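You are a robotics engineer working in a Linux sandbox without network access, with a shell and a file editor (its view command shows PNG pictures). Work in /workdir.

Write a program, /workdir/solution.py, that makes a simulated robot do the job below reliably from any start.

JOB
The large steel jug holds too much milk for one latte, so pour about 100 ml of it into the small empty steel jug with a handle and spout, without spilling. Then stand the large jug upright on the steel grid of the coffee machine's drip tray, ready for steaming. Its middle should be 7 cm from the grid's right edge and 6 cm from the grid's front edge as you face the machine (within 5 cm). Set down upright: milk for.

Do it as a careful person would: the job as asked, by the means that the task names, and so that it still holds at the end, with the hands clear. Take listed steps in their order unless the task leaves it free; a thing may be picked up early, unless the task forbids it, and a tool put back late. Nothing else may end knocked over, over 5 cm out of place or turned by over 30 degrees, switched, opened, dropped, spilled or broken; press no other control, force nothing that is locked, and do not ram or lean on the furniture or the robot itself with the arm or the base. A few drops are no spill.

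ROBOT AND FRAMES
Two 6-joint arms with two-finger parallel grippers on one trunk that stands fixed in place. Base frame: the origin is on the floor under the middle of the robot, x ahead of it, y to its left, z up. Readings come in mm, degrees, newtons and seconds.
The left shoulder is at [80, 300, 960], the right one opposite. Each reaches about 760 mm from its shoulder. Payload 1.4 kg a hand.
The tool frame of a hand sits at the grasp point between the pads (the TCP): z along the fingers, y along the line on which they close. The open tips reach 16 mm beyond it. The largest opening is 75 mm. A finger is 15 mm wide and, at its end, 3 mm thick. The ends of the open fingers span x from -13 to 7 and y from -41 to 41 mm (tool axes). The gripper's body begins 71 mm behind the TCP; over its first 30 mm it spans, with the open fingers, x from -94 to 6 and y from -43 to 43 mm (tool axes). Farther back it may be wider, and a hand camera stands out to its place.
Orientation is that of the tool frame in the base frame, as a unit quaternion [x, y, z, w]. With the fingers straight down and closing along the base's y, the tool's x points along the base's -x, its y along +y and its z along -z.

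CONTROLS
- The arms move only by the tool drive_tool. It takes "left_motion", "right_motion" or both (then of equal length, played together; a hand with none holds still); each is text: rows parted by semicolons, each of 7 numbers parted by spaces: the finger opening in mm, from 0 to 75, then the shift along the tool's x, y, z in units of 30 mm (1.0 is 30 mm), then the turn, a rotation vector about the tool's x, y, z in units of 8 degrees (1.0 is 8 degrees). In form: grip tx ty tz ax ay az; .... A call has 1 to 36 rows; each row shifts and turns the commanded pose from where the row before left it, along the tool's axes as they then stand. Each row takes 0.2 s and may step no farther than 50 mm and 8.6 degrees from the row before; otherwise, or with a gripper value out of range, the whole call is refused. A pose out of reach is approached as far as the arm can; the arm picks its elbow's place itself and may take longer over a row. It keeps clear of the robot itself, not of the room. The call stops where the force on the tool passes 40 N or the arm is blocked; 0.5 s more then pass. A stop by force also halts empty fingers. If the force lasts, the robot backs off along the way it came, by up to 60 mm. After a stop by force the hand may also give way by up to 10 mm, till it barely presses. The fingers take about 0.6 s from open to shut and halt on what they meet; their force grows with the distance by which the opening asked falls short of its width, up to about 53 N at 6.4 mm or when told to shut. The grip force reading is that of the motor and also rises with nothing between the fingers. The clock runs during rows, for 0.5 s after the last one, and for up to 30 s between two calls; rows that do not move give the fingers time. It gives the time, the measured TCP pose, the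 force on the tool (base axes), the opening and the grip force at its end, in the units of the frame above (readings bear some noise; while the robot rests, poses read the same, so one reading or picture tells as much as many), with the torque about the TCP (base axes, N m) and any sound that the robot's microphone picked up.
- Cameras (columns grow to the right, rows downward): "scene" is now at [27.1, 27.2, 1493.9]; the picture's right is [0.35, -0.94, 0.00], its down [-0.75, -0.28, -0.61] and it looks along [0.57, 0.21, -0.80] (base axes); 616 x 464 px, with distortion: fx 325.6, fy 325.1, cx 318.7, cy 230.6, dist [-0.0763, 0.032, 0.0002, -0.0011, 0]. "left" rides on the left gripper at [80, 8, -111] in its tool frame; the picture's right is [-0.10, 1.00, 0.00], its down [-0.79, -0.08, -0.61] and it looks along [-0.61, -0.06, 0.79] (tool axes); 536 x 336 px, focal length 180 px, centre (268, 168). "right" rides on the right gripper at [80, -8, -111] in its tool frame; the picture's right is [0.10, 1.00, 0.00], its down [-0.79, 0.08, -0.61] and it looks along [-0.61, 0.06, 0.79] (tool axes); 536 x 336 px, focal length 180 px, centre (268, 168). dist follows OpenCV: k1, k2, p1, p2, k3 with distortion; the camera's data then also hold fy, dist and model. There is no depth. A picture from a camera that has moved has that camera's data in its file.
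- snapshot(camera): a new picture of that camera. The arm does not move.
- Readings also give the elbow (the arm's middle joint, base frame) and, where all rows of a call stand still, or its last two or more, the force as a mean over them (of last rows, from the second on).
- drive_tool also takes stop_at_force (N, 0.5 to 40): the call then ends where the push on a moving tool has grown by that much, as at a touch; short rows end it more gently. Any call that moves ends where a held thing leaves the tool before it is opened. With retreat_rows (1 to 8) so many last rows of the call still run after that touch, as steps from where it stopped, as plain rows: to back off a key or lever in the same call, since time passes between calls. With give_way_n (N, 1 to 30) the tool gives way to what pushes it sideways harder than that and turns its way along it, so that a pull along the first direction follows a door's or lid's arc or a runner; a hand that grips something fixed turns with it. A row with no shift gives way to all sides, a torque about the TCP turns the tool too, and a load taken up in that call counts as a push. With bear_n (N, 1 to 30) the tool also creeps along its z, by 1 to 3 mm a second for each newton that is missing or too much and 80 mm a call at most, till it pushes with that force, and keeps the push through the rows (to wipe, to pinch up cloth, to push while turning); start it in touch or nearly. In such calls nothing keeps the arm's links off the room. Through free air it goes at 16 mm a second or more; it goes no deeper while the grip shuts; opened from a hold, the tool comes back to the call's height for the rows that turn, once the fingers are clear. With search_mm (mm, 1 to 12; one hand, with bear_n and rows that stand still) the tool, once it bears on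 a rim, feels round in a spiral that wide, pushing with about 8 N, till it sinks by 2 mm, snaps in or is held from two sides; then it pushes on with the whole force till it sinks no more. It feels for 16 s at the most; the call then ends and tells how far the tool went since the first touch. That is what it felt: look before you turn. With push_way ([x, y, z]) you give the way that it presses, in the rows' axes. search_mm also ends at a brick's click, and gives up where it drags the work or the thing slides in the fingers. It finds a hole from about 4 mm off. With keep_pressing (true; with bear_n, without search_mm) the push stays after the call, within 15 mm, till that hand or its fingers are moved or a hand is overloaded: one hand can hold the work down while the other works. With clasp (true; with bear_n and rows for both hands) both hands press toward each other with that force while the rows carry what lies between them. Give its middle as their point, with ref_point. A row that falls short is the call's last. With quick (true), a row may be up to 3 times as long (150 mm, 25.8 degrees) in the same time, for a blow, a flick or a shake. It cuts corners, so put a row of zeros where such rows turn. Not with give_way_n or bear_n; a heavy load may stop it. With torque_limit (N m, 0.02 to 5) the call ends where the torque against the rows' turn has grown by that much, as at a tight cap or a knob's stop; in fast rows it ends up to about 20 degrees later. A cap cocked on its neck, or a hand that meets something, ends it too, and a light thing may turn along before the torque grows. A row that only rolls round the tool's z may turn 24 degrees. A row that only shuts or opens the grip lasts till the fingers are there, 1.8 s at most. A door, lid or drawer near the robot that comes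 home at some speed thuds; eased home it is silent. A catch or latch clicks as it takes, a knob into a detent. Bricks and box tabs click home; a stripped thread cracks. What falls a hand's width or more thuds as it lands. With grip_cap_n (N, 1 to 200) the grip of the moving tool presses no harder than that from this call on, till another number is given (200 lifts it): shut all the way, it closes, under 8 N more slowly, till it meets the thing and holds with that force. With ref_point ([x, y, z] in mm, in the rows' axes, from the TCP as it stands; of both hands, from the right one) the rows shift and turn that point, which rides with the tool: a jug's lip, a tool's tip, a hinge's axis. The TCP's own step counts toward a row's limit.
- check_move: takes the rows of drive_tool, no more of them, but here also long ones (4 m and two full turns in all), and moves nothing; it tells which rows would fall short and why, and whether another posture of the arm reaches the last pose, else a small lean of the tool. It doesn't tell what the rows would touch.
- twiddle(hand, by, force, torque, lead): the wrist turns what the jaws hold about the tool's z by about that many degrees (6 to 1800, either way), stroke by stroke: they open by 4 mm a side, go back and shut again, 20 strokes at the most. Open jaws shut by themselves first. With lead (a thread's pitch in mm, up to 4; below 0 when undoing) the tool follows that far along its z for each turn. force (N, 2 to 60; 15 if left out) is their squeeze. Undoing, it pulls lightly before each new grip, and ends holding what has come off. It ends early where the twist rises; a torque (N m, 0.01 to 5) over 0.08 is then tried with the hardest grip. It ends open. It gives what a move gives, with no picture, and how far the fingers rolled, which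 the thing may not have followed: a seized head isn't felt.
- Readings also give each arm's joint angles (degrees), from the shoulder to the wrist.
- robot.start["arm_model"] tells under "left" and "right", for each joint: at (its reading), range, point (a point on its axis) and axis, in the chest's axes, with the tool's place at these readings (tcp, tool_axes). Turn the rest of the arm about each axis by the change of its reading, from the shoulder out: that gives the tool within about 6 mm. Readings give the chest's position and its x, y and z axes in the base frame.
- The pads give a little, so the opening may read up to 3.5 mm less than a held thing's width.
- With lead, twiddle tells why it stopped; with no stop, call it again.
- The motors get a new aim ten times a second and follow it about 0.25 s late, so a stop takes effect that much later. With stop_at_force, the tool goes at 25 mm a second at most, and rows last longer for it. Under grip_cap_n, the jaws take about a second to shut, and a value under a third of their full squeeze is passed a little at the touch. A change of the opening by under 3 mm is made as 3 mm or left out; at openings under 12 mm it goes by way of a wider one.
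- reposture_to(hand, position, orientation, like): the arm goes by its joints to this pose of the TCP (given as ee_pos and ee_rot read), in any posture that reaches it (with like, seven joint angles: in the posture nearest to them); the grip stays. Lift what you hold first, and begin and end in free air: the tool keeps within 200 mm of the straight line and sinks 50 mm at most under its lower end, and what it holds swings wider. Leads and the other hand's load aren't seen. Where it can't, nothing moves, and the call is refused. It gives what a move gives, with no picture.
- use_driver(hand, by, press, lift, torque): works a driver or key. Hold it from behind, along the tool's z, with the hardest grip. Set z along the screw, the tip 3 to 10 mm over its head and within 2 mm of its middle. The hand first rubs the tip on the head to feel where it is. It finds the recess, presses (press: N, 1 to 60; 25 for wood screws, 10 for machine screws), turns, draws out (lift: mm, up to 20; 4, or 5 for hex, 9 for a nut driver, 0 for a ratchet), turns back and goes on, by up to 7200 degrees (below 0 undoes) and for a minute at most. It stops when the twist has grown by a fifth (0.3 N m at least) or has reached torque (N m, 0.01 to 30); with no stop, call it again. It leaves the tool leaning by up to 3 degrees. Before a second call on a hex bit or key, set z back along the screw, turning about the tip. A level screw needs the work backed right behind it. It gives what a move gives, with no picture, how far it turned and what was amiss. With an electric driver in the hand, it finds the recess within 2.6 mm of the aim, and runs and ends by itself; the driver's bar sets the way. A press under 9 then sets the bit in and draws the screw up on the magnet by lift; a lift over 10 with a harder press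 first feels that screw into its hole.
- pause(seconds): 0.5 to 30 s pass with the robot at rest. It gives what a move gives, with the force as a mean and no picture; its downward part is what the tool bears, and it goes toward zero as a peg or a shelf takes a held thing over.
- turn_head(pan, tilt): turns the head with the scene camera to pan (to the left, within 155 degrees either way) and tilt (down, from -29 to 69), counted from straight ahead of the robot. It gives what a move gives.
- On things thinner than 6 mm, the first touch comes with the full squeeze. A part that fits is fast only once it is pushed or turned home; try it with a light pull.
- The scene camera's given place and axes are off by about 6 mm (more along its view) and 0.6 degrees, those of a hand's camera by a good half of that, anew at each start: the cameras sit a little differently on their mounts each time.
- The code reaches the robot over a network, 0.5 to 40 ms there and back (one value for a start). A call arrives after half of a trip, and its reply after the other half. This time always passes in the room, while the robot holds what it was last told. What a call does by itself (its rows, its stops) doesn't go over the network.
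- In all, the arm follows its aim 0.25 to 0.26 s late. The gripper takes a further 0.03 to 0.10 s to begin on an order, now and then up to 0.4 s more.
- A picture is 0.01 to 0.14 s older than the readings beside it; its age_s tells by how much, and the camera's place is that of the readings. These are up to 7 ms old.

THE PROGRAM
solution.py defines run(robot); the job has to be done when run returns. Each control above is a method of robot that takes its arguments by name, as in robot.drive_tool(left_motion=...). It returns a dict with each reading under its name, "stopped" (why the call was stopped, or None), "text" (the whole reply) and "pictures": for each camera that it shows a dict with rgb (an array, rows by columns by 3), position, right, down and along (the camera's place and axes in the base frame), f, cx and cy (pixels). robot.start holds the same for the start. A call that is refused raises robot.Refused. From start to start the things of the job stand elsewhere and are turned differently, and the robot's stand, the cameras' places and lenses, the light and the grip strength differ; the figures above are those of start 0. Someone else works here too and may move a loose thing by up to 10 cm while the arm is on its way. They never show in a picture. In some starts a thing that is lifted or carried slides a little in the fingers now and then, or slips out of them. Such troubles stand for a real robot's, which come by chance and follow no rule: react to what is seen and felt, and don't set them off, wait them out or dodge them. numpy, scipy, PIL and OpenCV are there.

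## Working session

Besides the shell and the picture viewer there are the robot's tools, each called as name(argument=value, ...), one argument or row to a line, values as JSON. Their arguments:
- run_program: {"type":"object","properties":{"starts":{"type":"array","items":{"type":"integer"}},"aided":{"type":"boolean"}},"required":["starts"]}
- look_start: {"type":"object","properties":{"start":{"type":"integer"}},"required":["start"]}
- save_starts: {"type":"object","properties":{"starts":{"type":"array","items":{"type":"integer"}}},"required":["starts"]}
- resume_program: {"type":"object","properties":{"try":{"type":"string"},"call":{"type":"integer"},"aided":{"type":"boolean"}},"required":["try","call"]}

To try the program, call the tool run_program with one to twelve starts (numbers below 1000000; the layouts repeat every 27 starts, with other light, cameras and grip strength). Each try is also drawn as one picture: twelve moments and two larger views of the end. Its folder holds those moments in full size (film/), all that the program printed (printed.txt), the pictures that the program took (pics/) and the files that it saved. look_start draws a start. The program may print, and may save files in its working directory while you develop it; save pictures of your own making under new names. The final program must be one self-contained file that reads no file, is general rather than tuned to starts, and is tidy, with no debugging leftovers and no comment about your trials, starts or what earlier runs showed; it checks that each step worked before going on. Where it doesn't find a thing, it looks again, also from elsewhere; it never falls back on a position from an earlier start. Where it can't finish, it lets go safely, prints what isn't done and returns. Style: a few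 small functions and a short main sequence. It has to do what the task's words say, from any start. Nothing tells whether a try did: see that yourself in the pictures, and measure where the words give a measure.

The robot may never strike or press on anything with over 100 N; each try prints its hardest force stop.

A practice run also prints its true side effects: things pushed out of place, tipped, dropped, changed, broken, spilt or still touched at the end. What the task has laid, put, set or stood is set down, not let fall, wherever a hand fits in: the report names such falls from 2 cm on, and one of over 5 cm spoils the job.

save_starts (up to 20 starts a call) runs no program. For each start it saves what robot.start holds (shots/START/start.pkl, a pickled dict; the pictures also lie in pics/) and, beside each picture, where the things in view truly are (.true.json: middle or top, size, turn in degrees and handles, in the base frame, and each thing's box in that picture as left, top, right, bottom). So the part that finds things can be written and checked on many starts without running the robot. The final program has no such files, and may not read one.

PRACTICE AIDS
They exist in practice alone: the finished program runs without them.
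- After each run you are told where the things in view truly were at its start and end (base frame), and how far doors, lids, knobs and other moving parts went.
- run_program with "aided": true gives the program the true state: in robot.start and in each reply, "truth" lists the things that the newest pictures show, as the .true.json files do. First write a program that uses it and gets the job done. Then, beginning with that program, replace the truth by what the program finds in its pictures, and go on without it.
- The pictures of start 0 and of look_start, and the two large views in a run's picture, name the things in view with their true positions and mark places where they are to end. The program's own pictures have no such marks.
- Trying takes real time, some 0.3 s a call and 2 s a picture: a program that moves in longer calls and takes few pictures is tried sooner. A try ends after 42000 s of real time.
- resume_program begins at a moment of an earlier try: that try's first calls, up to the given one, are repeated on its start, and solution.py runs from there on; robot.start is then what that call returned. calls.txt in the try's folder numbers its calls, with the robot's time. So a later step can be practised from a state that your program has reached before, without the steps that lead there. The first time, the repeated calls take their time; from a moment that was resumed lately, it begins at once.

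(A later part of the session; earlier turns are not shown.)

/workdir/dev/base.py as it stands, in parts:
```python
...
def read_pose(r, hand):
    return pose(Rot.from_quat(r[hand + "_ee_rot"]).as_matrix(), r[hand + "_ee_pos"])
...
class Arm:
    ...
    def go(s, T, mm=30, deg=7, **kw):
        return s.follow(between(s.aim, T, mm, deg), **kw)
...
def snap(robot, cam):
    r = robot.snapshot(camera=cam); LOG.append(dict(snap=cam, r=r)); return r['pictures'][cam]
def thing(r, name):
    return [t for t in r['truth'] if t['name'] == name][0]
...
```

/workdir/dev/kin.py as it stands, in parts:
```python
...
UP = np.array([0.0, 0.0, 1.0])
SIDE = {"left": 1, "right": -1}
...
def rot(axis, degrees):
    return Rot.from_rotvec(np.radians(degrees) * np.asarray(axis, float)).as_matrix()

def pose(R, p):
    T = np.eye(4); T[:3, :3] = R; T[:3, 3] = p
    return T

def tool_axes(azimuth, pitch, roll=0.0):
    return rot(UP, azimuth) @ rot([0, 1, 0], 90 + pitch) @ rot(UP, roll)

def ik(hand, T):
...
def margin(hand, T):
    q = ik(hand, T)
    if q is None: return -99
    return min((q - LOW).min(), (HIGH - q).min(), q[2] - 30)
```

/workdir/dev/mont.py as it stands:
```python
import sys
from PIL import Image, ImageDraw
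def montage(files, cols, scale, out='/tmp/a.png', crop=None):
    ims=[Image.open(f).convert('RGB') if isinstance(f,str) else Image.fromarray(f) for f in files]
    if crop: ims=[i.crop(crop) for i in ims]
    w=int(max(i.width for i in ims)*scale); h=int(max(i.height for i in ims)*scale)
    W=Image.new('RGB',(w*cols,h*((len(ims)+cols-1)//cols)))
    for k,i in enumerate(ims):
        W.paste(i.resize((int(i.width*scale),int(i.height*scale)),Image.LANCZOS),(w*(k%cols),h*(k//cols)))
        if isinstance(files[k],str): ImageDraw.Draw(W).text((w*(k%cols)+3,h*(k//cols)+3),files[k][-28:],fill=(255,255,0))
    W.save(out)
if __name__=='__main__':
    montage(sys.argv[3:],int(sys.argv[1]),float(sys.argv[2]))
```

View /tmp/a.png

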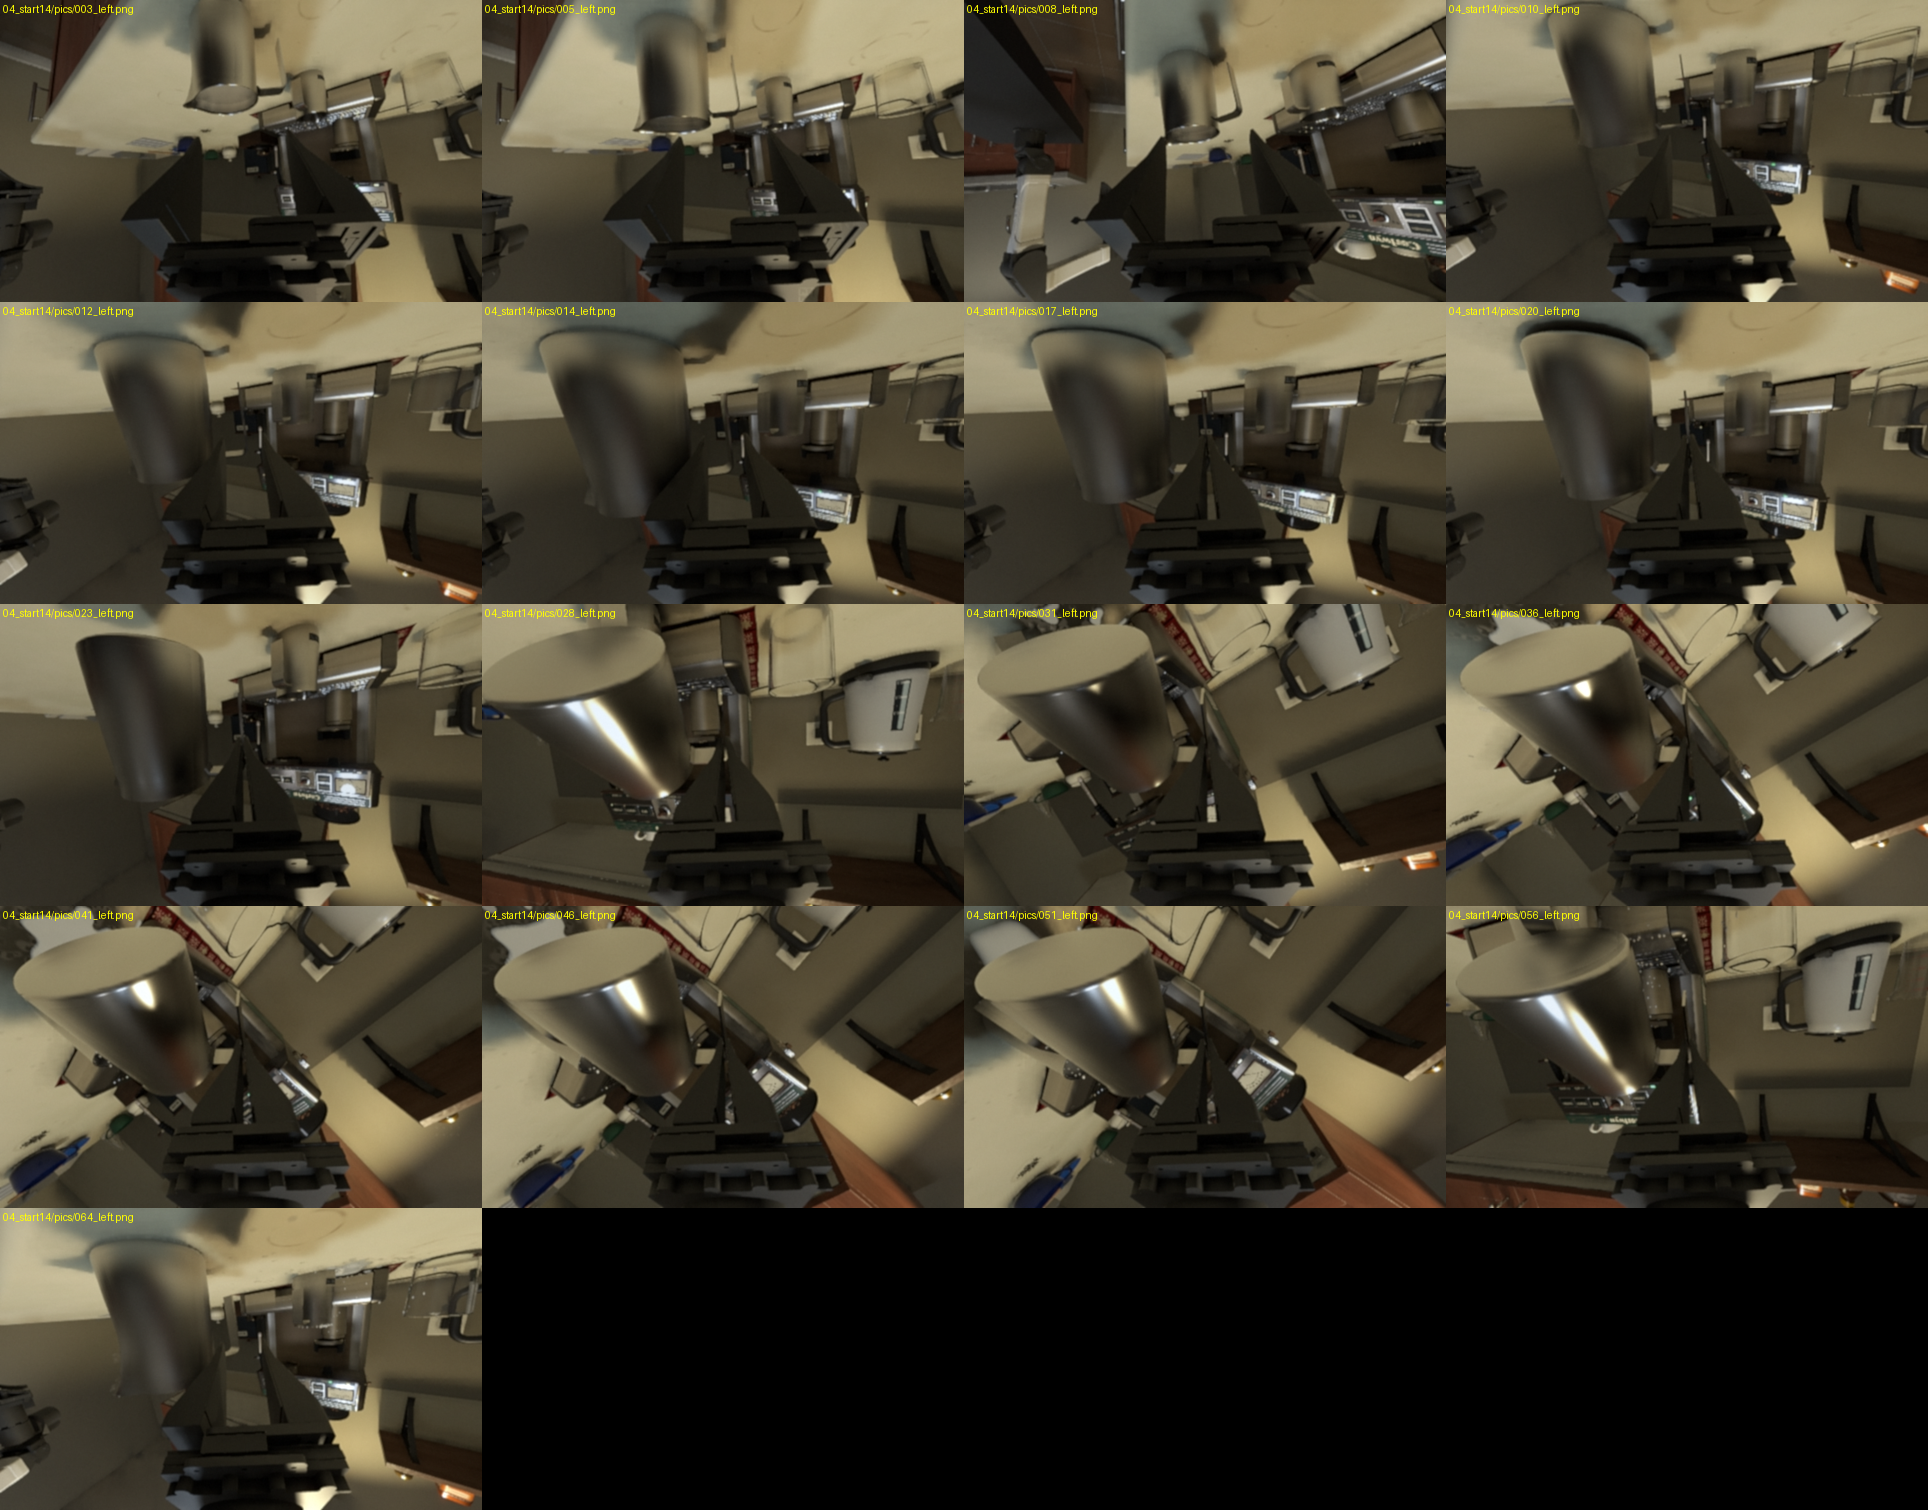

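View /workdir/runs/004_start14/film.png

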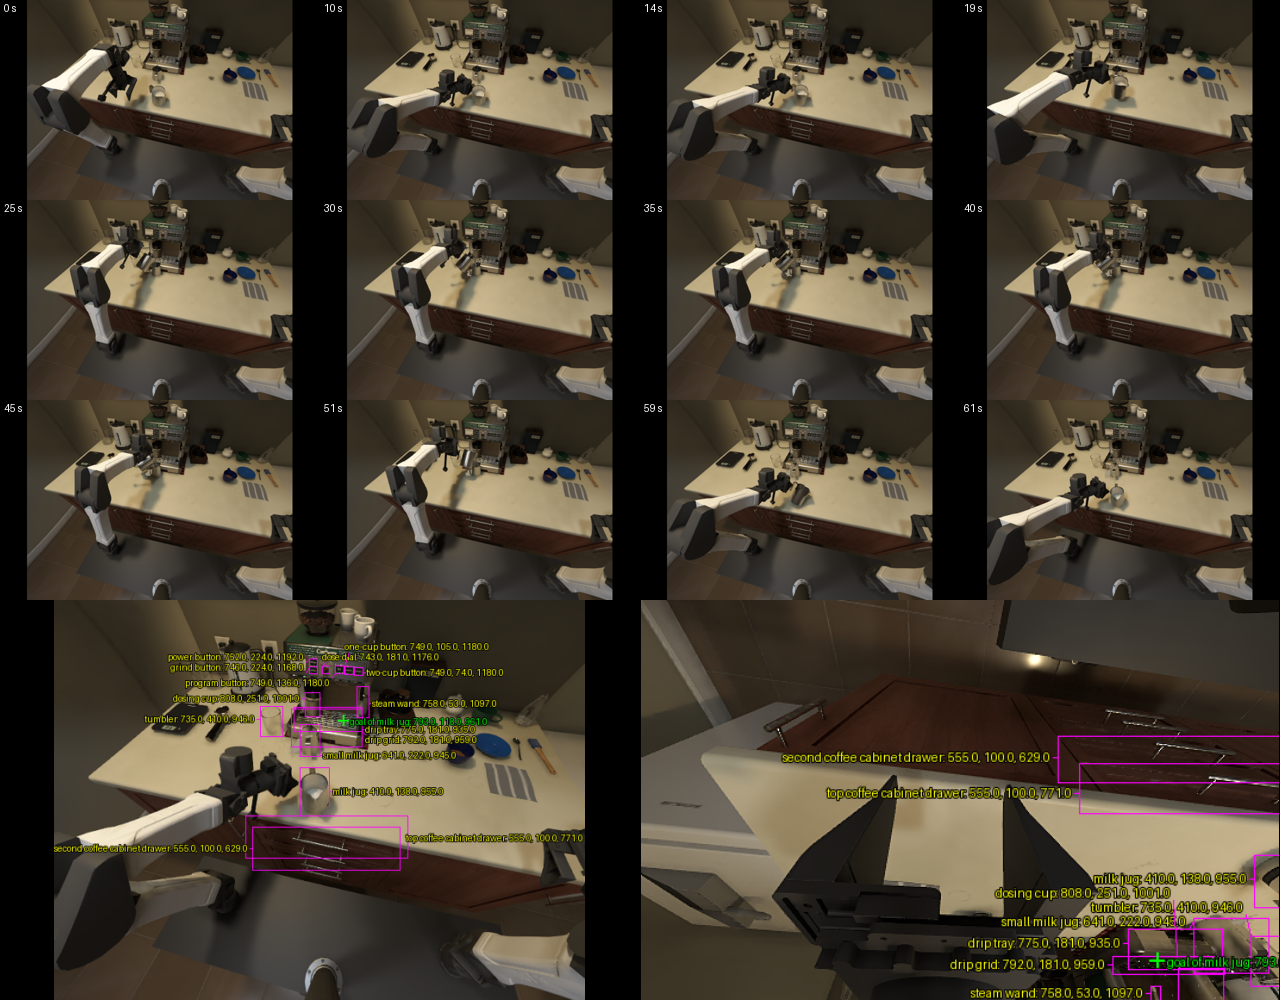

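```bash
cd /workdir/dev && cat > an1.py <<'EOF'
from kin import *
from base import *
import sys
np.set_printoptions(suppress=True, linewidth=200)
for f in sys.argv[1:]:
  for e in pickle.load(open(f+'/log.pkl','rb')):
    if 'aim' in e:
        h=e['hand']; q=np.delete(e['r'][h+'_joint angles'],2)
        print(h,e['r']['clock'], (q-ik(h,e['aim'])).round(2), q, (ik(h,read_pose(e['r'],h))-q).round(1), e['r'][h+'_opening'])
EOF
python3 an1.py ../runs/003_start0 ../runs/004_start14
cat > cov.py <<'EOF'
from kin import *
import json
def shift(x=0,y=0,z=0): return pose(np.eye(3),[x,y,z])
def best(J):
    out={}
    for h in SIDE:
        for name,az in (('A',180),('B+',90),('B-',-90)):
            for mis in (0,10,-10,20,-20,30,-30):
                m=max(margin(h,J@pose(tool_axes(az+mis,p),[77,0,72])) for p in (18,25,35))
                if m>2: out[h[0]+name]=(mis,round(m)); break
    return out
for s in range(27):
    t=json.load(open(f'../shots/{s}/pics/000_scene.true.json'))['things'][0]
    Rz=rot(UP,t['yaw']); J=pose(Rz,np.array([*t['centre'][:2],900.])-13*Rz[:,0])
    print(s,t['centre'][:2],t['yaw'],best(J))
EOF
python3 cov.py
```

```text
0 [411.0, -17.0] -180.0 {'lA': (0, 42), 'lB+': (0, 46), 'rA': (0, 44), 'rB-': (0, 43)}
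1 [395.0, -182.0] 144.0 {'lA': (0, 64), 'lB+': (0, 17), 'rA': (0, 30), 'rB-': (0, 38)}
2 [553.0, 3.0] -148.0 {'lA': (0, 7), 'lB+': (0, 63), 'rA': (0, 71), 'rB+': (20, 19), 'rB-': (-20, 16)}
3 [576.0, -39.0] 131.0 {'lA': (0, 67), 'lB-': (-10, 20), 'rA': (20, 20), 'rB-': (0, 69)}
4 [533.0, -11.0] -137.0 {'lA': (-20, 20), 'lB+': (0, 72), 'rA': (0, 69), 'rB+': (10, 24), 'rB-': (-30, 10)}
5 [608.0, 108.0] 84.0 {'lA': (20, 20), 'lB-': (0, 68)}
6 [564.0, -62.0] 109.0 {'lA': (0, 45), 'lB-': (0, 34), 'rB-': (0, 67)}
7 [464.0, -48.0] -141.0 {'lA': (-20, 24), 'lB+': (0, 68), 'rA': (0, 50), 'rB+': (10, 20), 'rB-': (-20, 8)}
8 [494.0, -53.0] -124.0 {'lB+': (0, 67), 'rA': (0, 57), 'rB+': (0, 36)}
9 [525.0, -37.0] -20.0 {'lB-': (30, 25), 'rB+': (0, 39)}
10 [484.0, 56.0] 165.0 {'lA': (0, 55), 'lB+': (0, 17), 'lB-': (-30, 9), 'rA': (0, 29), 'rB-': (0, 59)}
11 [463.0, -100.0] -46.0 {'rB+': (0, 62)}
12 [452.0, 18.0] -25.0 {'lB+': (-30, 7), 'lB-': (20, 27), 'rB+': (0, 56)}
13 [504.0, -342.0] 22.0 {'rB-': (0, 24)}
14 [413.0, 138.0] 58.0 {'lA': (30, 12), 'lB-': (0, 49), 'rB-': (30, 13)}
15 [519.0, 92.0] 0.0 {'lB-': (10, 27), 'rB+': (-10, 19)}
16 [514.0, 15.0] 45.0 {'lB-': (0, 65), 'rB-': (30, 27)}
17 [597.0, 36.0] -2.0 {'lB-': (20, 3), 'rB+': (-30, 17)}
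18 [447.0, 44.0] 136.0 {'lA': (0, 48), 'lB+': (30, 20), 'lB-': (0, 9), 'rA': (20, 8), 'rB-': (0, 71)}
19 [562.0, 80.0] 95.0 {'lA': (0, 24), 'lB-': (0, 65), 'rB-': (0, 21)}
20 [554.0, -156.0] -96.0 {'lB+': (-20, 6), 'rA': (0, 4), 'rB+': (0, 70)}
21 [480.0, -46.0] -104.0 {'lB+': (0, 53), 'rA': (0, 41), 'rB+': (0, 49)}
22 [571.0, 6.0] 68.0 {'lA': (30, 23), 'lB-': (0, 67), 'rB-': (10, 16)}
23 [436.0, -8.0] -78.0 {'lB+': (0, 30), 'rA': (0, 19), 'rB+': (0, 60)}
24 [432.0, 52.0] -165.0 {'lA': (0, 38), 'lB+': (0, 52), 'rA': (0, 55), 'rB-': (0, 37)}
25 [437.0, -71.0] 161.0 {'lA': (0, 58), 'lB+': (0, 36), 'rA': (0, 37), 'rB-': (0, 54)}
26 [514.0, -95.0] -172.0 {'lA': (0, 32), 'lB+': (0, 48), 'rA': (0, 57), 'rB+': (30, 5), 'rB-': (0, 20)}Traceback (most recent call last):
  File "/workdir/dev/an1.py", line 9, in <module>
    print(h,e['r']['clock'], (q-ik(h,e['aim'])).round(2), q, (ik(h,read_pose(e['r'],h))-q).round(1), e['r'][h+'_opening'])
                                                                   ~~~~~~~~~^^^^^^^^^^
  File "/workdir/dev/base.py", line 4, in read_pose
    return pose(Rot.from_quat(r[hand + "_ee_rot"]).as_matrix(), r[hand + "_ee_pos"])
           ^^^^
NameError: name 'pose' is not defined
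```

```bash
cd /workdir/dev && sed -i '1i from kin import *' base.py && python3 an1.py ../runs/003_start0 ../runs/004_start14; cd ..; python3 - <<'EOF'
import sys; sys.path.insert(0,'dev')
from mont import *
import glob
fs=sorted(glob.glob('runs/004_start14/pics/*scene.png'))
montage([fs[i] for i in (1,2,3,4,6,7,9,13,15,16,17,19)],4,2.6,crop=(220,90,400,270))
EOF
```

```text
left 1.8 [ 0.33  0.77 -0.5   0.53  0.45  0.12] [-6.6 -7.9 83.1 65.8 86.  -5.2] [-0.  -0.  -0.1  0.1 -0.1  0. ] 74.9
left 2.9 [ 0.33  0.67 -0.5   0.53  0.35  0.12] [-6.6 -8.  83.1 65.8 85.9 -5.2] [-0.  0. -0. -0.  0.  0.] 74.9
left 4.0 [ 0.33  0.67 -0.5   0.53  0.35  0.12] [-6.6 -8.  83.1 65.8 85.9 -5.2] [-0.  0. -0. -0.  0.  0.] 74.9
left 5.2 [ 0.33  0.67 -0.5   0.53  0.35  0.12] [-6.6 -8.  83.1 65.8 85.9 -5.2] [-0.  0. -0. -0.  0.  0.] 74.9
left 6.7 [-0.26 -0.56  0.84 -0.14  0.46  0.45] [ -0.8   9.8  69.6  60.   69.4 -22.2] [ 0.  -0.  -0.  -0.  -0.1 -0. ] 74.9
left 8.2 [-0.33 -0.16 -1.04  0.88 -0.29 -0.41] [12.7 12.8 80.4 26.5 88.  -1.4] [ 0.1  0.1 -0.  -0.   0.1 -0. ] 74.9
left 9.6 [-0.51 -0.44  0.12  0.42 -0.95 -0.42] [16.2 30.4 65.1 19.6 90.6  0.3] [ 0.1 -0.   0.2 -0.2  0.1 -0. ] 74.9
left 10.8 [-0.19 -0.82  0.61 -0.38 -0.65 -0.16] [ 28.   42.5  44.3  30.5 114.7  12.6] [ 0.  -0.1  0.1 -0.1 -0.   0.1] 74.9
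left 12.8 [ 0.26  0.7   0.38 -0.4   0.43  0.2 ] [ 15.2  15.8  63.5  59.2  73.  -18.1] [-0.1 -0.  -0.  -0.  -0.1 -0. ] 74.9
left 14.4 [-0.11 -0.22  0.43 -0.28 -0.56 -0.23] [ 32.4  12.8  66.9  71.4  80.8 -15.5] [-0.  -0.1  0.2 -0.1 -0.1 -0. ] 74.9
left 15.4 [ 0.09  0.13 -0.18  0.4  -0.29 -0.35] [33.2  7.3 83.9 64.3 86.8 -6.6] [ 0.   0.1 -0.1  0.   0.1  0. ] 74.9
left 18.0 [ 0.13  0.27  0.4  -0.37  0.25 -0.08] [-6.8 -8.4 84.  64.9 85.8 -5.4] [-0.1  0.  -0.  -0.1 -0.1  0.1] 74.9
right 20.7 [-0.18 -0.21  0.55  0.14 -0.32 -0.04] [ 26.2  -7.8  98.3  61.3  80.5 -16.3] [ 0.1 -0.1  0.1 -0.   0.  -0. ] 74.9
right 21.9 [ 0.02 -0.18 -0.6   0.3  -0.07  0.08] [ 30.9  -7.5 108.2  34.7  80.  -10. ] [-0.1  0.  -0.  -0.  -0.   0. ] 74.9
right 23.1 [ 0.26  0.35 -0.47  0.32  0.36 -0.31] [ 29.2 -15.4 133.9   2.7  76.5  -8.5] [ 0.  -0.1  0.1 -0.   0.1  0. ] 74.9
right 24.5 [ 0.11 -0.13  0.18 -0.29  0.16  0.25] [ 28.  -14.9 108.6  27.2  75.4  -8.5] [ 0.1 -0.1  0.1 -0.1  0.1 -0. ] 74.9
left 1.7 [-0.03  0.45 -0.62  0.65  0.16 -0.04] [ -8.7 -17.9  89.9  68.8  84.6  -6.7] [ 0.  -0.  -0.1  0.   0.   0.1] 75.1
left 3.5 [-0.32 -0.12 -0.57  0.7   0.01  0.18] [ 19.  -11.6  99.9  52.4  81.9  -9.6] [-0.1 -0.  -0.  -0.1 -0.1 -0. ] 75.1
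left 4.4 [ 0.25  0.44 -0.5   0.38  0.6   0.18] [ 10.2 -13.5 111.1  39.9  75.2 -15.8] [ 0.   0.   0.  -0.1  0.1  0. ] 75.1
left 6.0 [ 0.25 -0.5   0.67 -0.49  0.39  0.11] [  2.6  -1.9  94.4  64.2  56.7 -52.5] [ 0.  0. -0.  0.  0.  0.] 75.1
left 7.8 [-0.51  0.46 -0.42  0.19 -0.8  -0.26] [  2.  -21.8 138.7   1.5  62.7 -13.7] [-0.  -0.   0.  -0.1  0.   0.1] 32.2
left 8.7 [-0.48 -0.56 -0.2   0.49 -0.81 -0.24] [  4.3 -15.8 141.7  -8.5  64.7 -12.5] [-0.   0.  -0.   0.  -0.1 -0. ] 32.2
left 10.3 [-0.56  0.01  0.65  0.59 -0.48 -0.27] [  7.9  -6.5 135.9 -11.2  68.3 -10.7] [-0.   0.   0.1 -0.1 -0.1 -0.1] 32.2
left 12.1 [-0.26  0.01  0.35  0.29 -0.98  0.93] [  8.2  -6.5 135.6 -11.5  67.8  -9.5] [-0.  -0.1  0.1 -0.1  0.  -0.1] 3.0
left 13.5 [-0.06  1.39  1.59  1.77  0.12 -0.37] [  8.4  -7.8 131.8  -2.3  68.9 -10.8] [-0.   0.  -0.   0.1 -0.  -0. ] 2.6
left 15.9 [-0.06  1.67  2.06  4.11  1.42 -1.27] [  8.4  -9.9 113.5  21.2  70.2 -11.7] [ 0. -0.  0. -0.  0. -0.] 2.6
left 18.5 [ 0.04  1.67  2.06  4.01  1.42 -1.27] [  8.5  -9.9 113.5  21.1  70.2 -11.7] [-0.1 -0.1  0.1 -0.   0.  -0. ] 2.6
left 22.5 [ 0.06 -0.28  1.91  6.98 -0.77 -1.96] [-6.9 29.  68.1 27.5 73.9 -9.3] [-0.  -0.   0.1 -0.1 -0.1 -0.1] 2.6
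left 24.9 [-0.2   2.88  0.81  5.49 -0.09 -0.52] [ -2.   30.   64.6  27.1  89.3 -28. ] [-0.   0.   0.  -0.1  0.1 -0. ] 2.6
left 27.5 [-0.2   2.88  0.81  5.49 -0.09 -0.52] [ -2.   30.   64.6  27.1  89.3 -28. ] [-0.   0.  -0.1  0.  -0.   0. ] 2.6
left 29.9 [-0.26  2.97  0.77  5.8  -0.57  0.03] [  0.7  28.4  68.4  23.1  95.  -35.6] [ 0.  -0.1  0.1  0.  -0.  -0. ] 2.6
left 32.5 [-0.26  2.97  0.77  5.8  -0.57  0.03] [  0.7  28.4  68.4  23.1  95.  -35.6] [ 0.  -0.1  0.1  0.  -0.  -0. ] 2.6
left 34.8 [-0.28  2.73  0.59  5.29 -0.98  0.41] [  2.8  27.   71.8  18.4  98.9 -41.1] [ 0.   0.1  0.  -0.   0.   0.1] 2.6
left 37.4 [-0.28  2.83  0.59  5.29 -0.98  0.41] [  2.8  27.1  71.8  18.4  98.9 -41.1] [-0.  -0.   0.1 -0.1  0.   0.1] 2.6
left 39.8 [-0.29  2.57  0.56  5.06 -1.12  0.92] [  4.7  26.   75.1  14.  102.4 -45.8] [ 0.   0.1 -0.2  0.2  0.   0.1] 2.6
left 42.4 [-0.29  2.57  0.56  5.06 -1.12  0.92] [  4.7  26.   75.1  14.  102.4 -45.8] [ 0.   0.1 -0.2  0.2  0.   0.1] 2.6
left 44.8 [-0.35  2.3   0.6   4.64 -1.35  1.02] [  6.6  25.1  78.5   9.  105.7 -51.1] [-0.   0.  -0.   0.  -0.   0.1] 2.6
left 47.4 [-0.35  2.3   0.6   4.64 -1.35  1.02] [  6.6  25.1  78.5   9.  105.7 -51.1] [-0.  -0.   0.1 -0.1 -0.1  0. ] 2.6
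left 51.0 [ 0.16  0.62 -0.59  3.78  1.13 -1.16] [-6.8 29.9 65.6 24.3 75.8 -8.5] [-0.  -0.   0.2 -0.2  0.1  0. ] 2.6
left 55.0 [-0.26  1.27  0.26  2.71  0.62 -1.07] [  8.2 -10.3 111.7  19.8  69.4 -11.5] [ 0.  -0.1  0.  -0.   0.   0.1] 2.6
left 58.6 [-0.16 -0.79 -0.55 -0.21  0.22 -0.37] [  8.3  -7.3 134.7 -12.   69.  -10.8] [ 0.1  0.  -0.   0.1  0.   0. ] 2.6
left 60.1 [-0.16 -0.29 -0.05 -0.41  0.42 -0.37] [  8.3  -6.8 135.2 -12.2  69.2 -10.8] [ 0.  -0.1  0.1 -0.  -0.  -0. ] 32.6
left 61.1 [ 0.41  0.61 -0.48 -0.84  0.56  0.33] [  4.1 -16.9 142.9  -8.8  65.1 -12.5] [ 0.  -0.1  0.  -0.1  0.  -0. ] 32.6
```

View /tmp/a.png

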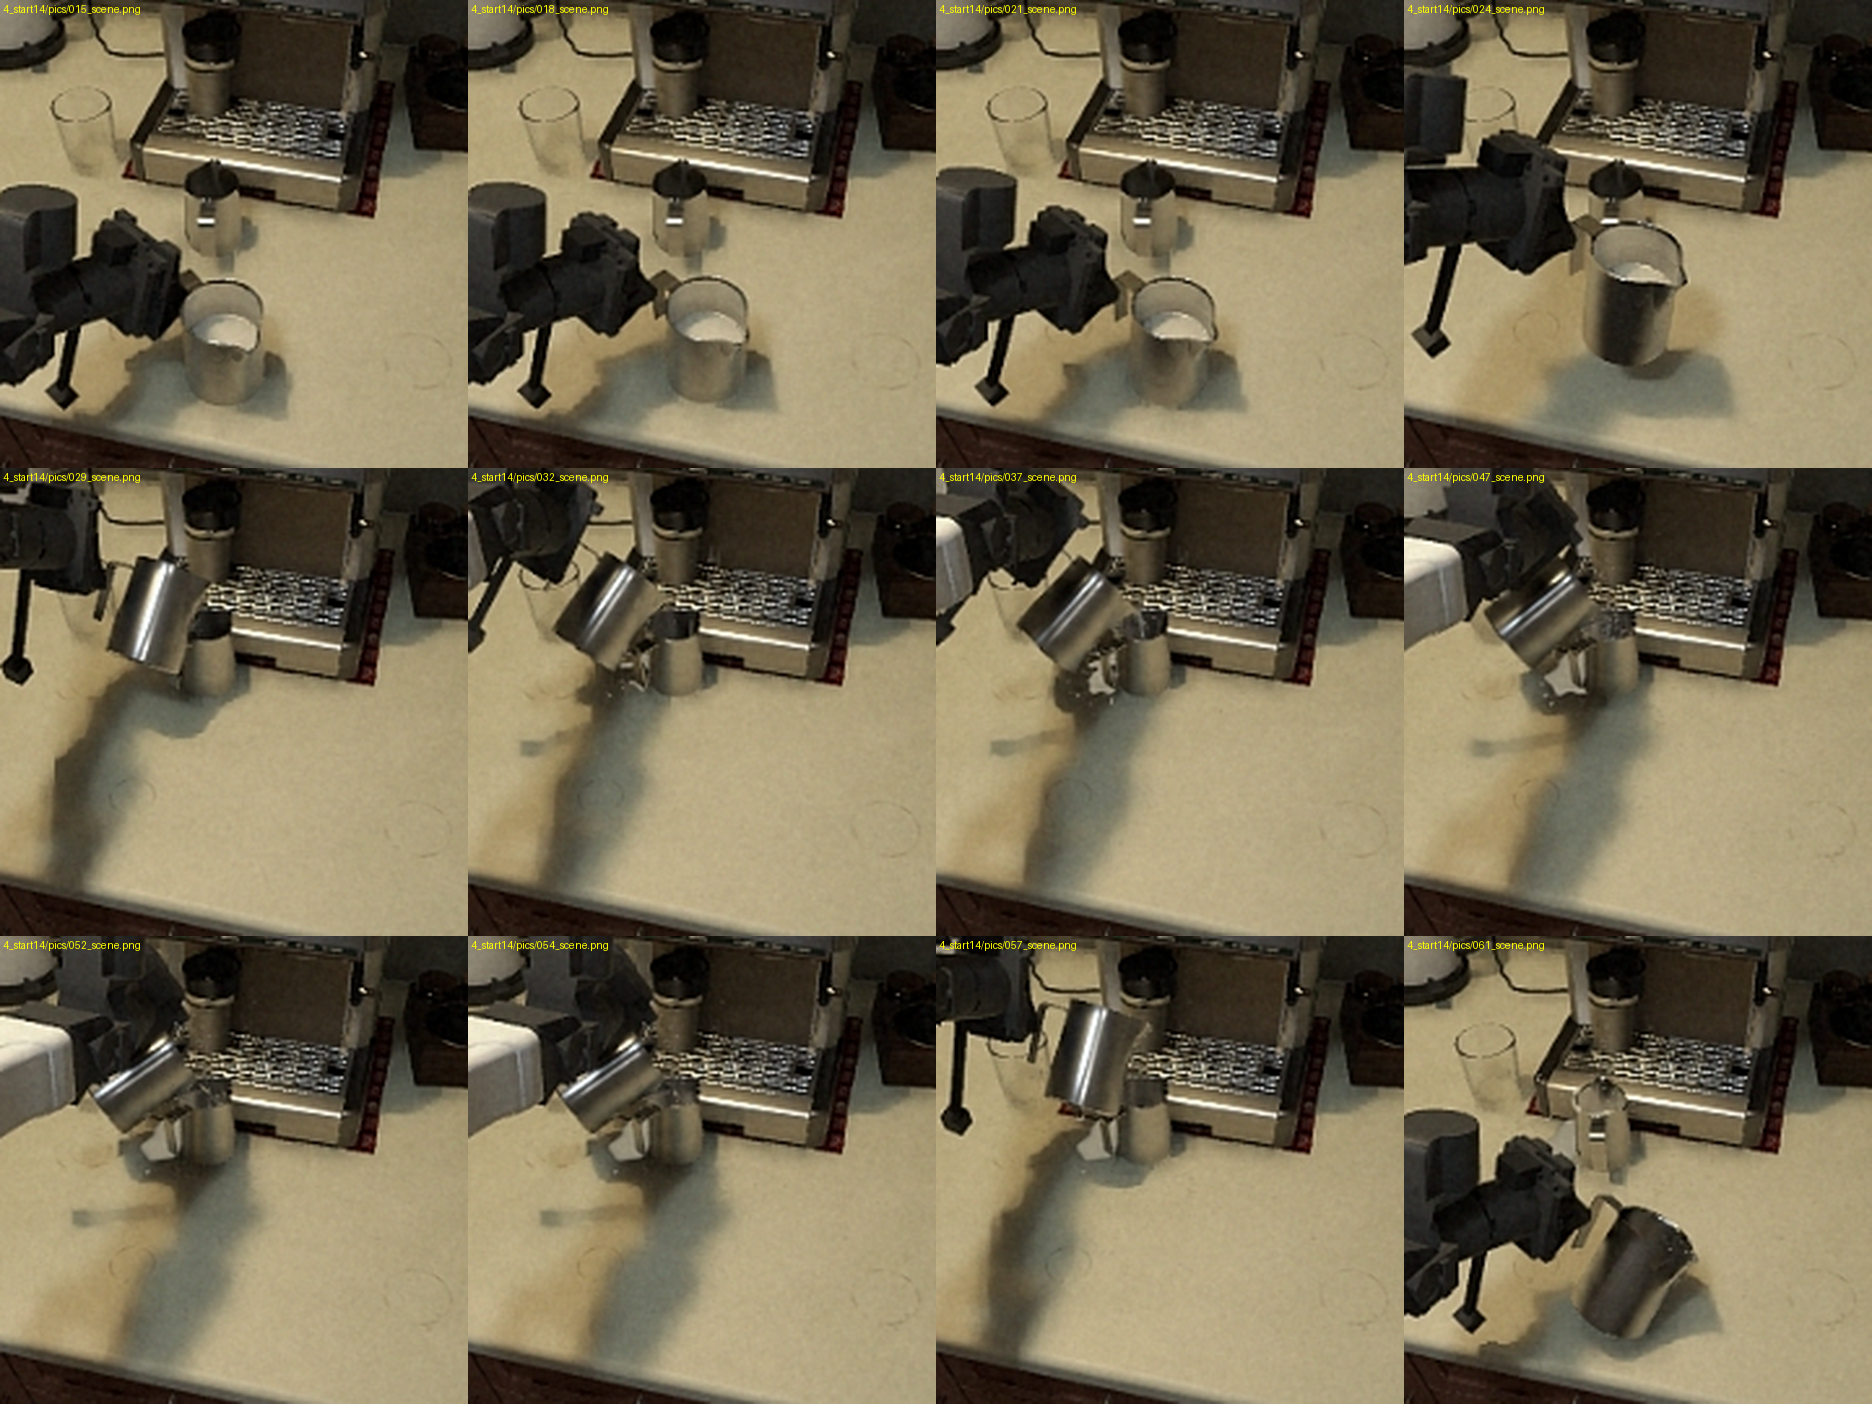

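```bash
cd /workdir/dev && cat > e3.py <<'EOF'
def shift(x=0,y=0,z=0): return pose(np.eye(3),[x,y,z])
def jug_pose(t, off=13):
    Rz = rot(UP, t['yaw']); return pose(Rz, np.array([*t['centre'][:2], 900.0]) - off * Rz[:, 0])
def cam_view(J, az, p, roll, back, up, side=0):
    R = tool_axes(az, p, roll); c = J[:3, 3] + rot(UP, az) @ [-back, side, up]
    return pose(R, c - R @ [80, 8, -111])
def main(robot):
    L, R = Arm(robot, 'left'), Arm(robot, 'right')
    J = jug_pose(thing(robot.start, 'milk jug')); S = jug_pose(thing(robot.start, 'small milk jug'), 11)
    L.go(pose(tool_axes(0, 50), [330, 330, 1130]))
    for X, views in ((J, [(-60, 50, 0, 140, 150), (-75, 45, 0, 130, 165), (-30, 55, 0, 130, 165), (-10, 50, 0, 130, 165), (-45, 55, 0, 100, 190), (-45, 45, 100, 80, 230, 40), (-45, 45, 100, 50, 230, 40), (-45, 45, -100, 50, 230, -40), (-45, 45, 0, 150, 190), (-80, 40, 0, 190, 110), (-90, 30, 0, 190, 70), (-90, 40, 0, 200, 190)]),
                     (S, [(-20, 45, 0, 150, 190), (-45, 45, 0, 110, 150), (25, 45, 0, 110, 150), (0, 45, 0, 110, 150), (0, 45, 100, 60, 200, 40), (0, 45, 100, 40, 200, 30), (0, 45, -100, 40, 200, -30), (0, 45, 0, 110, 190), (-50, 35, 0, 180, 90), (-50, 35, 0, 200, 190)])):
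        for v in views:
            T = cam_view(X, *v); m = margin('left', T); print(v, m, T[:3, 3].round())
            if m > 1: L.go(T); snap(robot, 'left')
EOF
cat kin.py base.py e3.py | grep -v "^from kin" > ../solution.py
cat > mk.sh <<'EOF'
#!/bin/bash
cd /workdir/dev; cat "$@" | grep -v -E "^from (kin|base|vis|mot) import" > ../solution.py
EOF
chmod +x mk.sh
```

```text
(no output)
```

run_program(
  starts=[0],
  aided=true,
)

```text
start 0: the program ran to its end; ended at 36 s after 45 calls; force stops 0; side effects: none; picture: runs/005_start0/film.png
truly, at the start (base frame, mm): milk jug middle [411.0, -17.0, 955.0], turned -180.0 degrees; small milk jug middle [571.0, 259.0, 945.0], turned 8.0 degrees; brewing spot top [792.0, 122.0, 961.0], turned -90.0 degrees; top coffee cabinet drawer middle [555.0, 100.0, 771.0], slid to 0.0 (shut 0.0, open 475.0)
truly, at the end (base frame, mm): milk jug middle [436.0, -7.0, 955.0], turned 178.0 degrees; small milk jug middle [571.0, 259.0, 945.0], turned 8.0 degrees; brewing spot top [792.0, 122.0, 961.0], turned -90.0 degrees; two-cup button middle [749.0, 74.0, 1180.0], slid to -0.0 (shut 0.0, open 2.0); one-cup button middle [749.0, 105.0, 1180.0], slid to -0.0 (shut 0.0, open 2.0)
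truly, parts that move: top coffee cabinet drawer slides from 0 (shut) to 475 (open) mm: 0 at the start, 0 to 0 on the way, 0 at the end; grind button slides from 0 (shut) to 2 (open) mm: -0 at the start, -0 to -0 on the way, -0 at the end; power button slides from 0 (shut) to 2 (open) mm: -0 at the start, -0 to -0 on the way, -0 at the end; dose dial turns from 0 (shut) to 60 (open) degrees: 60 at the start, 60 to 60 on the way, 60 at the end; steam wand turns from 0 (shut) to 45 (open) degrees: -0 at the start, -0 to -0 on the way, -0 at the end; two-cup button slides from 0 (shut) to 2 (open) mm: -0 at the start, -0 to -0 on the way, -0 at the end; one-cup button slides from 0 (shut) to 2 (open) mm: -0 at the start, -0 to -0 on the way, -0 at the end; program button slides from 0 (shut) to 2 (open) mm: -0 at the start, -0 to -0 on the way, -0 at the end
.] off [ -0.2 -43.7 -34.9] [ 58.6 -60.8 -87.5] F [1.7, -5.3, 1.0] open 74.9 0.0 None []
(-80, 40, 0, 190, 110) 50.283903234904976 [ 407.   34. 1000.]
left t 18.7 aim [ 407.   34. 1000.] off [  0.8 -90.1  33.2] [ 39.4 -72.5 -55.7] F [-0.8, -1.2, -0.6] open 74.9 0.0 None []
(-90, 30, 0, 190, 70) 34.374826287568965 [416.  37. 984.]
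left t 19.5 aim [416.  37. 984.] off [ -9.1 -91.3  51.5] [ 40.8 -78.7 -41.7] F [-4.5, 2.6, -1.0] open 74.9 0.1 None []
(-90, 40, 0, 200, 190) 18.077037494486476 [ 416.   47. 1080.]
left t 20.9 aim [ 416.   47. 1080.] off [-96.1 -98.4 -26.9] [ 42.4 -79.  -41.3] F [3.1, -3.7, 2.5] open 74.9 0.0 None []
(-20, 45, 0, 150, 190) 40.62771522274535 [ 543.  255. 1068.]
left t 23.6 aim [ 543.  255. 1068.] off [-204.3 -284.1  225.6] [ 43.  -79.  -41.7] F [-0.1, 1.8, 0.4] open 74.9 0.0 None []
(-45, 45, 0, 110, 150) 28.885310014711955 [ 572.  234. 1028.]
left t 25.0 aim [ 572.  234. 1028.] off [-191.2 -296.9  265. ] [ 42.4 -79.  -40.4] F [-2.9, 6.6, -8.0] open 74.9 0.1 None []
(25, 45, 0, 110, 150) 30.31104604828758 [ 586.  261. 1028.]
left t 27.7 aim [ 586.  261. 1028.] off [-200.9 -317.7  292.9] [ 43.3 -78.6 -41.2] F [-1.5, 5.8, -1.9] open 74.9 0.0 None []
(0, 45, 0, 110, 150) 39.144158879234894 [ 585.  249. 1028.]
left t 29.1 aim [ 585.  249. 1028.] off [-199.9 -318.7  275.6] [ 42.6 -78.1 -41.5] F [0.4, 0.9, -4.1] open 74.9 0.0 None []
(0, 45, 100, 60, 200, 40) 30.913396527697614 [ 563.  220. 1006.]
left t 31.3 aim [ 563.  220. 1006.] off [-171.5 -281.2  294.5] [-13.1 -67.9 -32.7] F [1.2, -2.1, 2.9] open 74.9 0.1 None []
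(0, 45, 100, 40, 200, 30) 31.25106589691984 [ 583.  210. 1006.]
left t 32.0 aim [ 583.  210. 1006.] off [-187.6 -283.5  305.4] [-12.7 -67.4 -33.1] F [-2.8, 8.1, -3.5] open 74.9 0.2 None []
(0, 45, -100, 40, 200, -30) 23.008594031663478 [ 594.  308. 1017.]
left t 32.8 aim [ 594.  308. 1017.] off [-198.7 -380.6  295.2] [-147.6   25.5   18.9] F [-0.6, 4.4, -3.3] open 74.9 0.0 None []
(0, 45, 0, 110, 190) 25.868054899533107 [ 585.  249. 1068.]
left t 33.6 aim [ 585.  249. 1068.] off [-189.5 -322.5  244.4] [ 94.3 -79.4 -43.4] F [-1.1, 3.2, -1.5] open 74.9 0.0 None []
(-50, 35, 0, 180, 90) 42.74175605953638 [526. 285. 992.]
left t 34.6 aim [526. 285. 992.] off [-122.9 -357.8  315.8] [  59.  -100.1  -10.7] F [-0.6, -1.2, -2.2] open 74.9 0.1 None []
(-50, 35, 0, 200, 190) 27.16425016295868 [ 513.  301. 1092.]
left t 35.6 aim [ 513.  301. 1092.] off [-144.6 -375.5  204.4] [ 57.9 -99.3 -10.6] F [2.1, -3.1, 1.6] open 74.9 0.1 None []
```

```bash
cd /workdir; cut -c1-170 runs/005_start0/printed.txt | head -24; python3 - <<'EOF'
import pickle
L=[e for e in pickle.load(open('runs/005_start0/log.pkl','rb')) if 'aim' in e]
for e in L[7:10]: print(e['r']['text'][:900]); print(e['r'].keys()); print()
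EOF
python3 dev/mont.py 3 1.2 $(ls runs/005_start0/pics/*left.png | grep -v 000_ | head -7)
```

```text
left t 2.0 aim [ 330.  330. 1130.] off [ 0.8 -1.  -0.1] [-0.   0.4  0.1] F [3.1, 1.4, 5.1] open 74.9 0.1 None []
(-60, 50, 0, 140, 150) 44.86211725623737 [ 413.  -15. 1016.]
left t 5.1 aim [ 413.  -15. 1016.] off [ 2.9  6.5 10.2] [-0.5 -1.   0.9] F [-4.1, 5.7, -0.1] open 74.9 0.1 None []
(-75, 45, 0, 130, 165) 39.03174474344556 [ 418.  -24. 1043.]
left t 6.3 aim [ 418.  -24. 1043.] off [-1.7  0.7  1.6] [-0.2 -0.5  0.5] F [-9.4, 3.9, -4.3] open 74.9 0.1 None []
(-30, 55, 0, 130, 165) 35.60955133642615 [ 419.  -24. 1020.]
left t 8.2 aim [ 419.  -24. 1020.] off [-0.3  0.6  3.2] [-0.5 -0.3 -0.3] F [-4.1, 4.4, -3.4] open 74.9 0.0 None []
(-10, 50, 0, 130, 165) 33.313362542123016 [ 425.  -25. 1031.]
left t 9.4 aim [ 425.  -25. 1031.] off [-0.1  1.3  1. ] [-0.6 -0.1 -0.4] F [-3.2, 4.2, -2.7] open 74.9 0.2 None []
(-45, 55, 0, 100, 190) 15.843280162935727 [ 439.  -43. 1045.]
left t 11.2 aim [ 439.  -43. 1045.] off [-1.7 -1.   3.2] [-0.5 -0.3 -0.1] F [-9.0, 6.0, -5.1] open 74.9 0.0 None []
(-45, 45, 100, 80, 230, 40) 23.615188544403367 [ 386.  -31. 1036.]
left t 14.8 aim [ 386.  -31. 1036.] off [ 1.1 -6.5  5.4] [-1.8 -0.4 -0.7] F [3.4, -4.4, 2.1] open 74.9 0.2 None []
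(-45, 45, 100, 50, 230, 40) 23.16438417541825 [ 407.  -53. 1036.]
left t 15.8 aim [ 407.  -53. 1036.] off [-7.5 -3.7  1.3] [-1.1  0.6 -1.1] F [-5.5, 3.9, -1.8] open 74.9 0.0 None []
(-45, 45, -100, 50, 230, -40) 30.171692516632532 [ 470.   -6. 1047.]
left t 17.1 aim [ 470.   -6. 1047.] off [-61.9 -50.  -14.1] [-67.1  71.   98.1] F [1.2, -4.7, 1.4] open 74.9 0.1 None []
(-45, 45, 0, 150, 190) 44.66075858041438 [ 408.  -12. 1068.]
left t 17.9 aim [ 408.  -12. 1068.] off [ -0.2 -43.7 -34.9] [ 58.6 -60.8 -87.5] F [1.7, -5.3, 1.0] open 74.9 0.0 None []
(-80, 40, 0, 190, 110) 50.283903234904976 [ 407.   34. 1000.]
left t 18.7 aim [ 407.   34. 1000.] off [  0.8 -90.1  33.2] [ 39.4 -72.5 -55.7] F [-0.8, -1.2, -0.6] open 74.9 0.0 None []
(-90, 30, 0, 190, 70) 34.374826287568965 [416.  37. 984.]
left t 19.5 aim [416.  37. 984.] off [ -9.1 -91.3  51.5] [ 40.8 -78.7 -41.7] F [-4.5, 2.6, -1.0] open 74.9 0.1 None []
(-90, 40, 0, 200, 190) 18.077037494486476 [ 416.   47. 1080.]
clock: 15.8
left_ee_pos: [399.3, -56.4, 1037.4]
left_ee_rot: [0.881, 0.273, 0.166, 0.348]
left_contact_force: [-5.5, 3.9, -1.8]
left_ft_torque: [-0.06, 0.01, 0.07]
left_opening: 74.9
left_finger_force: 0.0
left_joint angles: [52.8, 10.2, 0.0, 97.6, 26.9, 93.9, -94.3]
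left_elbow: [99.8, 247.0, 1219.9]
right_ee_pos: [237.9, -459.6, 1033.7]
right_ee_rot: [0.004, 1.0, 0.004, 0.005]
right_contact_force: [-0.1, 0.3, 0.9]
right_ft_torque: [0.01, -0.01, 0.02]
right_opening: 74.9
right_finger_force: 0.1
right_joint angles: [-36.2, 1.4, 0.0, 90.8, 87.7, 89.3, -35.8]
right_elbow: [81.1, -314.9, 1223.9]
left joints allow a turn about the tool's z of: [20.0, -220.0]
chest position: [-0.2, 0.1, 960.2]
chest axes: [[1.0, 0.0, 0.0], [0.0, 1.0, 0.0], [0.0, 0.0, 1.0]]
head pan, tilt: [20.4, 52.7]
dict_keys(['stopped', 'text', 'clock', 'left_ee_pos', 'left_ee_rot', 'left_contact_force', 'left_ft_torque', 'left_opening', 'left_finger_force', 'left_joint angles', 'left_elbow', 'right_ee_pos', 'right_ee_rot', 'right_contact_force', 'right_ft_torque', 'right_opening', 'right_finger_force', 'right_joint angles', 'right_elbow', "left joints allow a turn about the tool's z of", 'chest position', 'chest axes', 'head pan, tilt', 'truth', 'pictures'])

clock: 17.1
left_ee_pos: [407.6, -55.7, 1033.2]
left_ee_rot: [0.921, 0.102, 0.22, 0.304]
left_contact_force: [1.2, -4.7, 1.4]
left_ft_torque: [-0.04, 0.11, 0.02]
left_opening: 74.9
left_finger_force: 0.1
left_joint angles: [50.9, 9.6, 0.0, 100.9, 25.5, 92.2, -117.4]
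left_elbow: [100.0, 250.0, 1219.9]
left hand out of reach, approached as far as the arm can: row 4 (row 4: joint 6 at its end (1 is at the shoulder); short by 4.0 mm and 7.0 degrees)
right_ee_pos: [237.9, -459.6, 1033.7]
right_ee_rot: [0.004, 1.0, 0.004, 0.005]
right_contact_force: [0.3, -0.4, -0.5]
right_ft_torque: [0.02, -0.01, -0.01]
right_opening: 74.9
right_finger_force: 0.1
right_joint angles: [-36.2, 1.4, 0.0, 90.8, 87.7, 89.3, -35.8]
right_elbow: [81.1, -314.9, 1223.9]
left joints allow a turn about the tool's z of: [0.0, -240.0]
chest position: [-0.2, 0.1, 960.2]
chest axes: [[1.0, 0.0, 0.0], [0.0, 1.0, 0.0], [0.0, 0
dict_keys(['stopped', 'text', 'clock', 'left_ee_pos', 'left_ee_rot', 'left_contact_force', 'left_ft_torque', 'left_opening', 'left_finger_force', 'left_joint angles', 'left_elbow', 'left hand out of reach, approached as far as the arm can', 'right_ee_pos', 'right_ee_rot', 'right_contact_force', 'right_ft_torque', 'right_opening', 'right_finger_force', 'right_joint angles', 'right_elbow', "left joints allow a turn about the tool's z of", 'chest position', 'chest axes', 'head pan, tilt', 'truth', 'pictures'])

clock: 17.9
left_ee_pos: [407.6, -55.8, 1033.2]
left_ee_rot: [0.921, 0.102, 0.22, 0.304]
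left_contact_force: [1.7, -5.3, 1.0]
left_ft_torque: [0.01, 0.14, 0.0]
left_opening: 74.9
left_finger_force: 0.0
left_joint angles: [50.9, 9.6, 0.0, 100.9, 25.5, 92.2, -117.4]
left_elbow: [100.0, 250.0, 1219.9]
left hand out of reach, approached as far as the arm can: row 1 (row 1: joint 6 at its end (1 is at the shoulder); short by 4.0 mm and 7.0 degrees)
right_ee_pos: [237.9, -459.6, 1033.7]
right_ee_rot: [0.004, 1.0, 0.004, 0.005]
right_contact_force: [0.1, 0.8, 0.2]
right_ft_torque: [0.01, -0.02, -0.01]
right_opening: 74.9
right_finger_force: 0.0
right_joint angles: [-36.2, 1.4, 0.0, 90.8, 87.7, 89.3, -35.8]
right_elbow: [81.1, -314.9, 1223.9]
left joints allow a turn about the tool's z of: [0.0, -240.0]
chest position: [-0.2, 0.1, 960.2]
chest axes: [[1.0, 0.0, 0.0], [0.0, 1.0, 0.0], [0.0, 0.0, 
dict_keys(['stopped', 'text', 'clock', 'left_ee_pos', 'left_ee_rot', 'left_contact_force', 'left_ft_torque', 'left_opening', 'left_finger_force', 'left_joint angles', 'left_elbow', 'left hand out of reach, approached as far as the arm can', 'right_ee_pos', 'right_ee_rot', 'right_contact_force', 'right_ft_torque', 'right_opening', 'right_finger_force', 'right_joint angles', 'right_elbow', "left joints allow a turn about the tool's z of", 'chest position', 'chest axes', 'head pan, tilt', 'truth', 'pictures'])
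```

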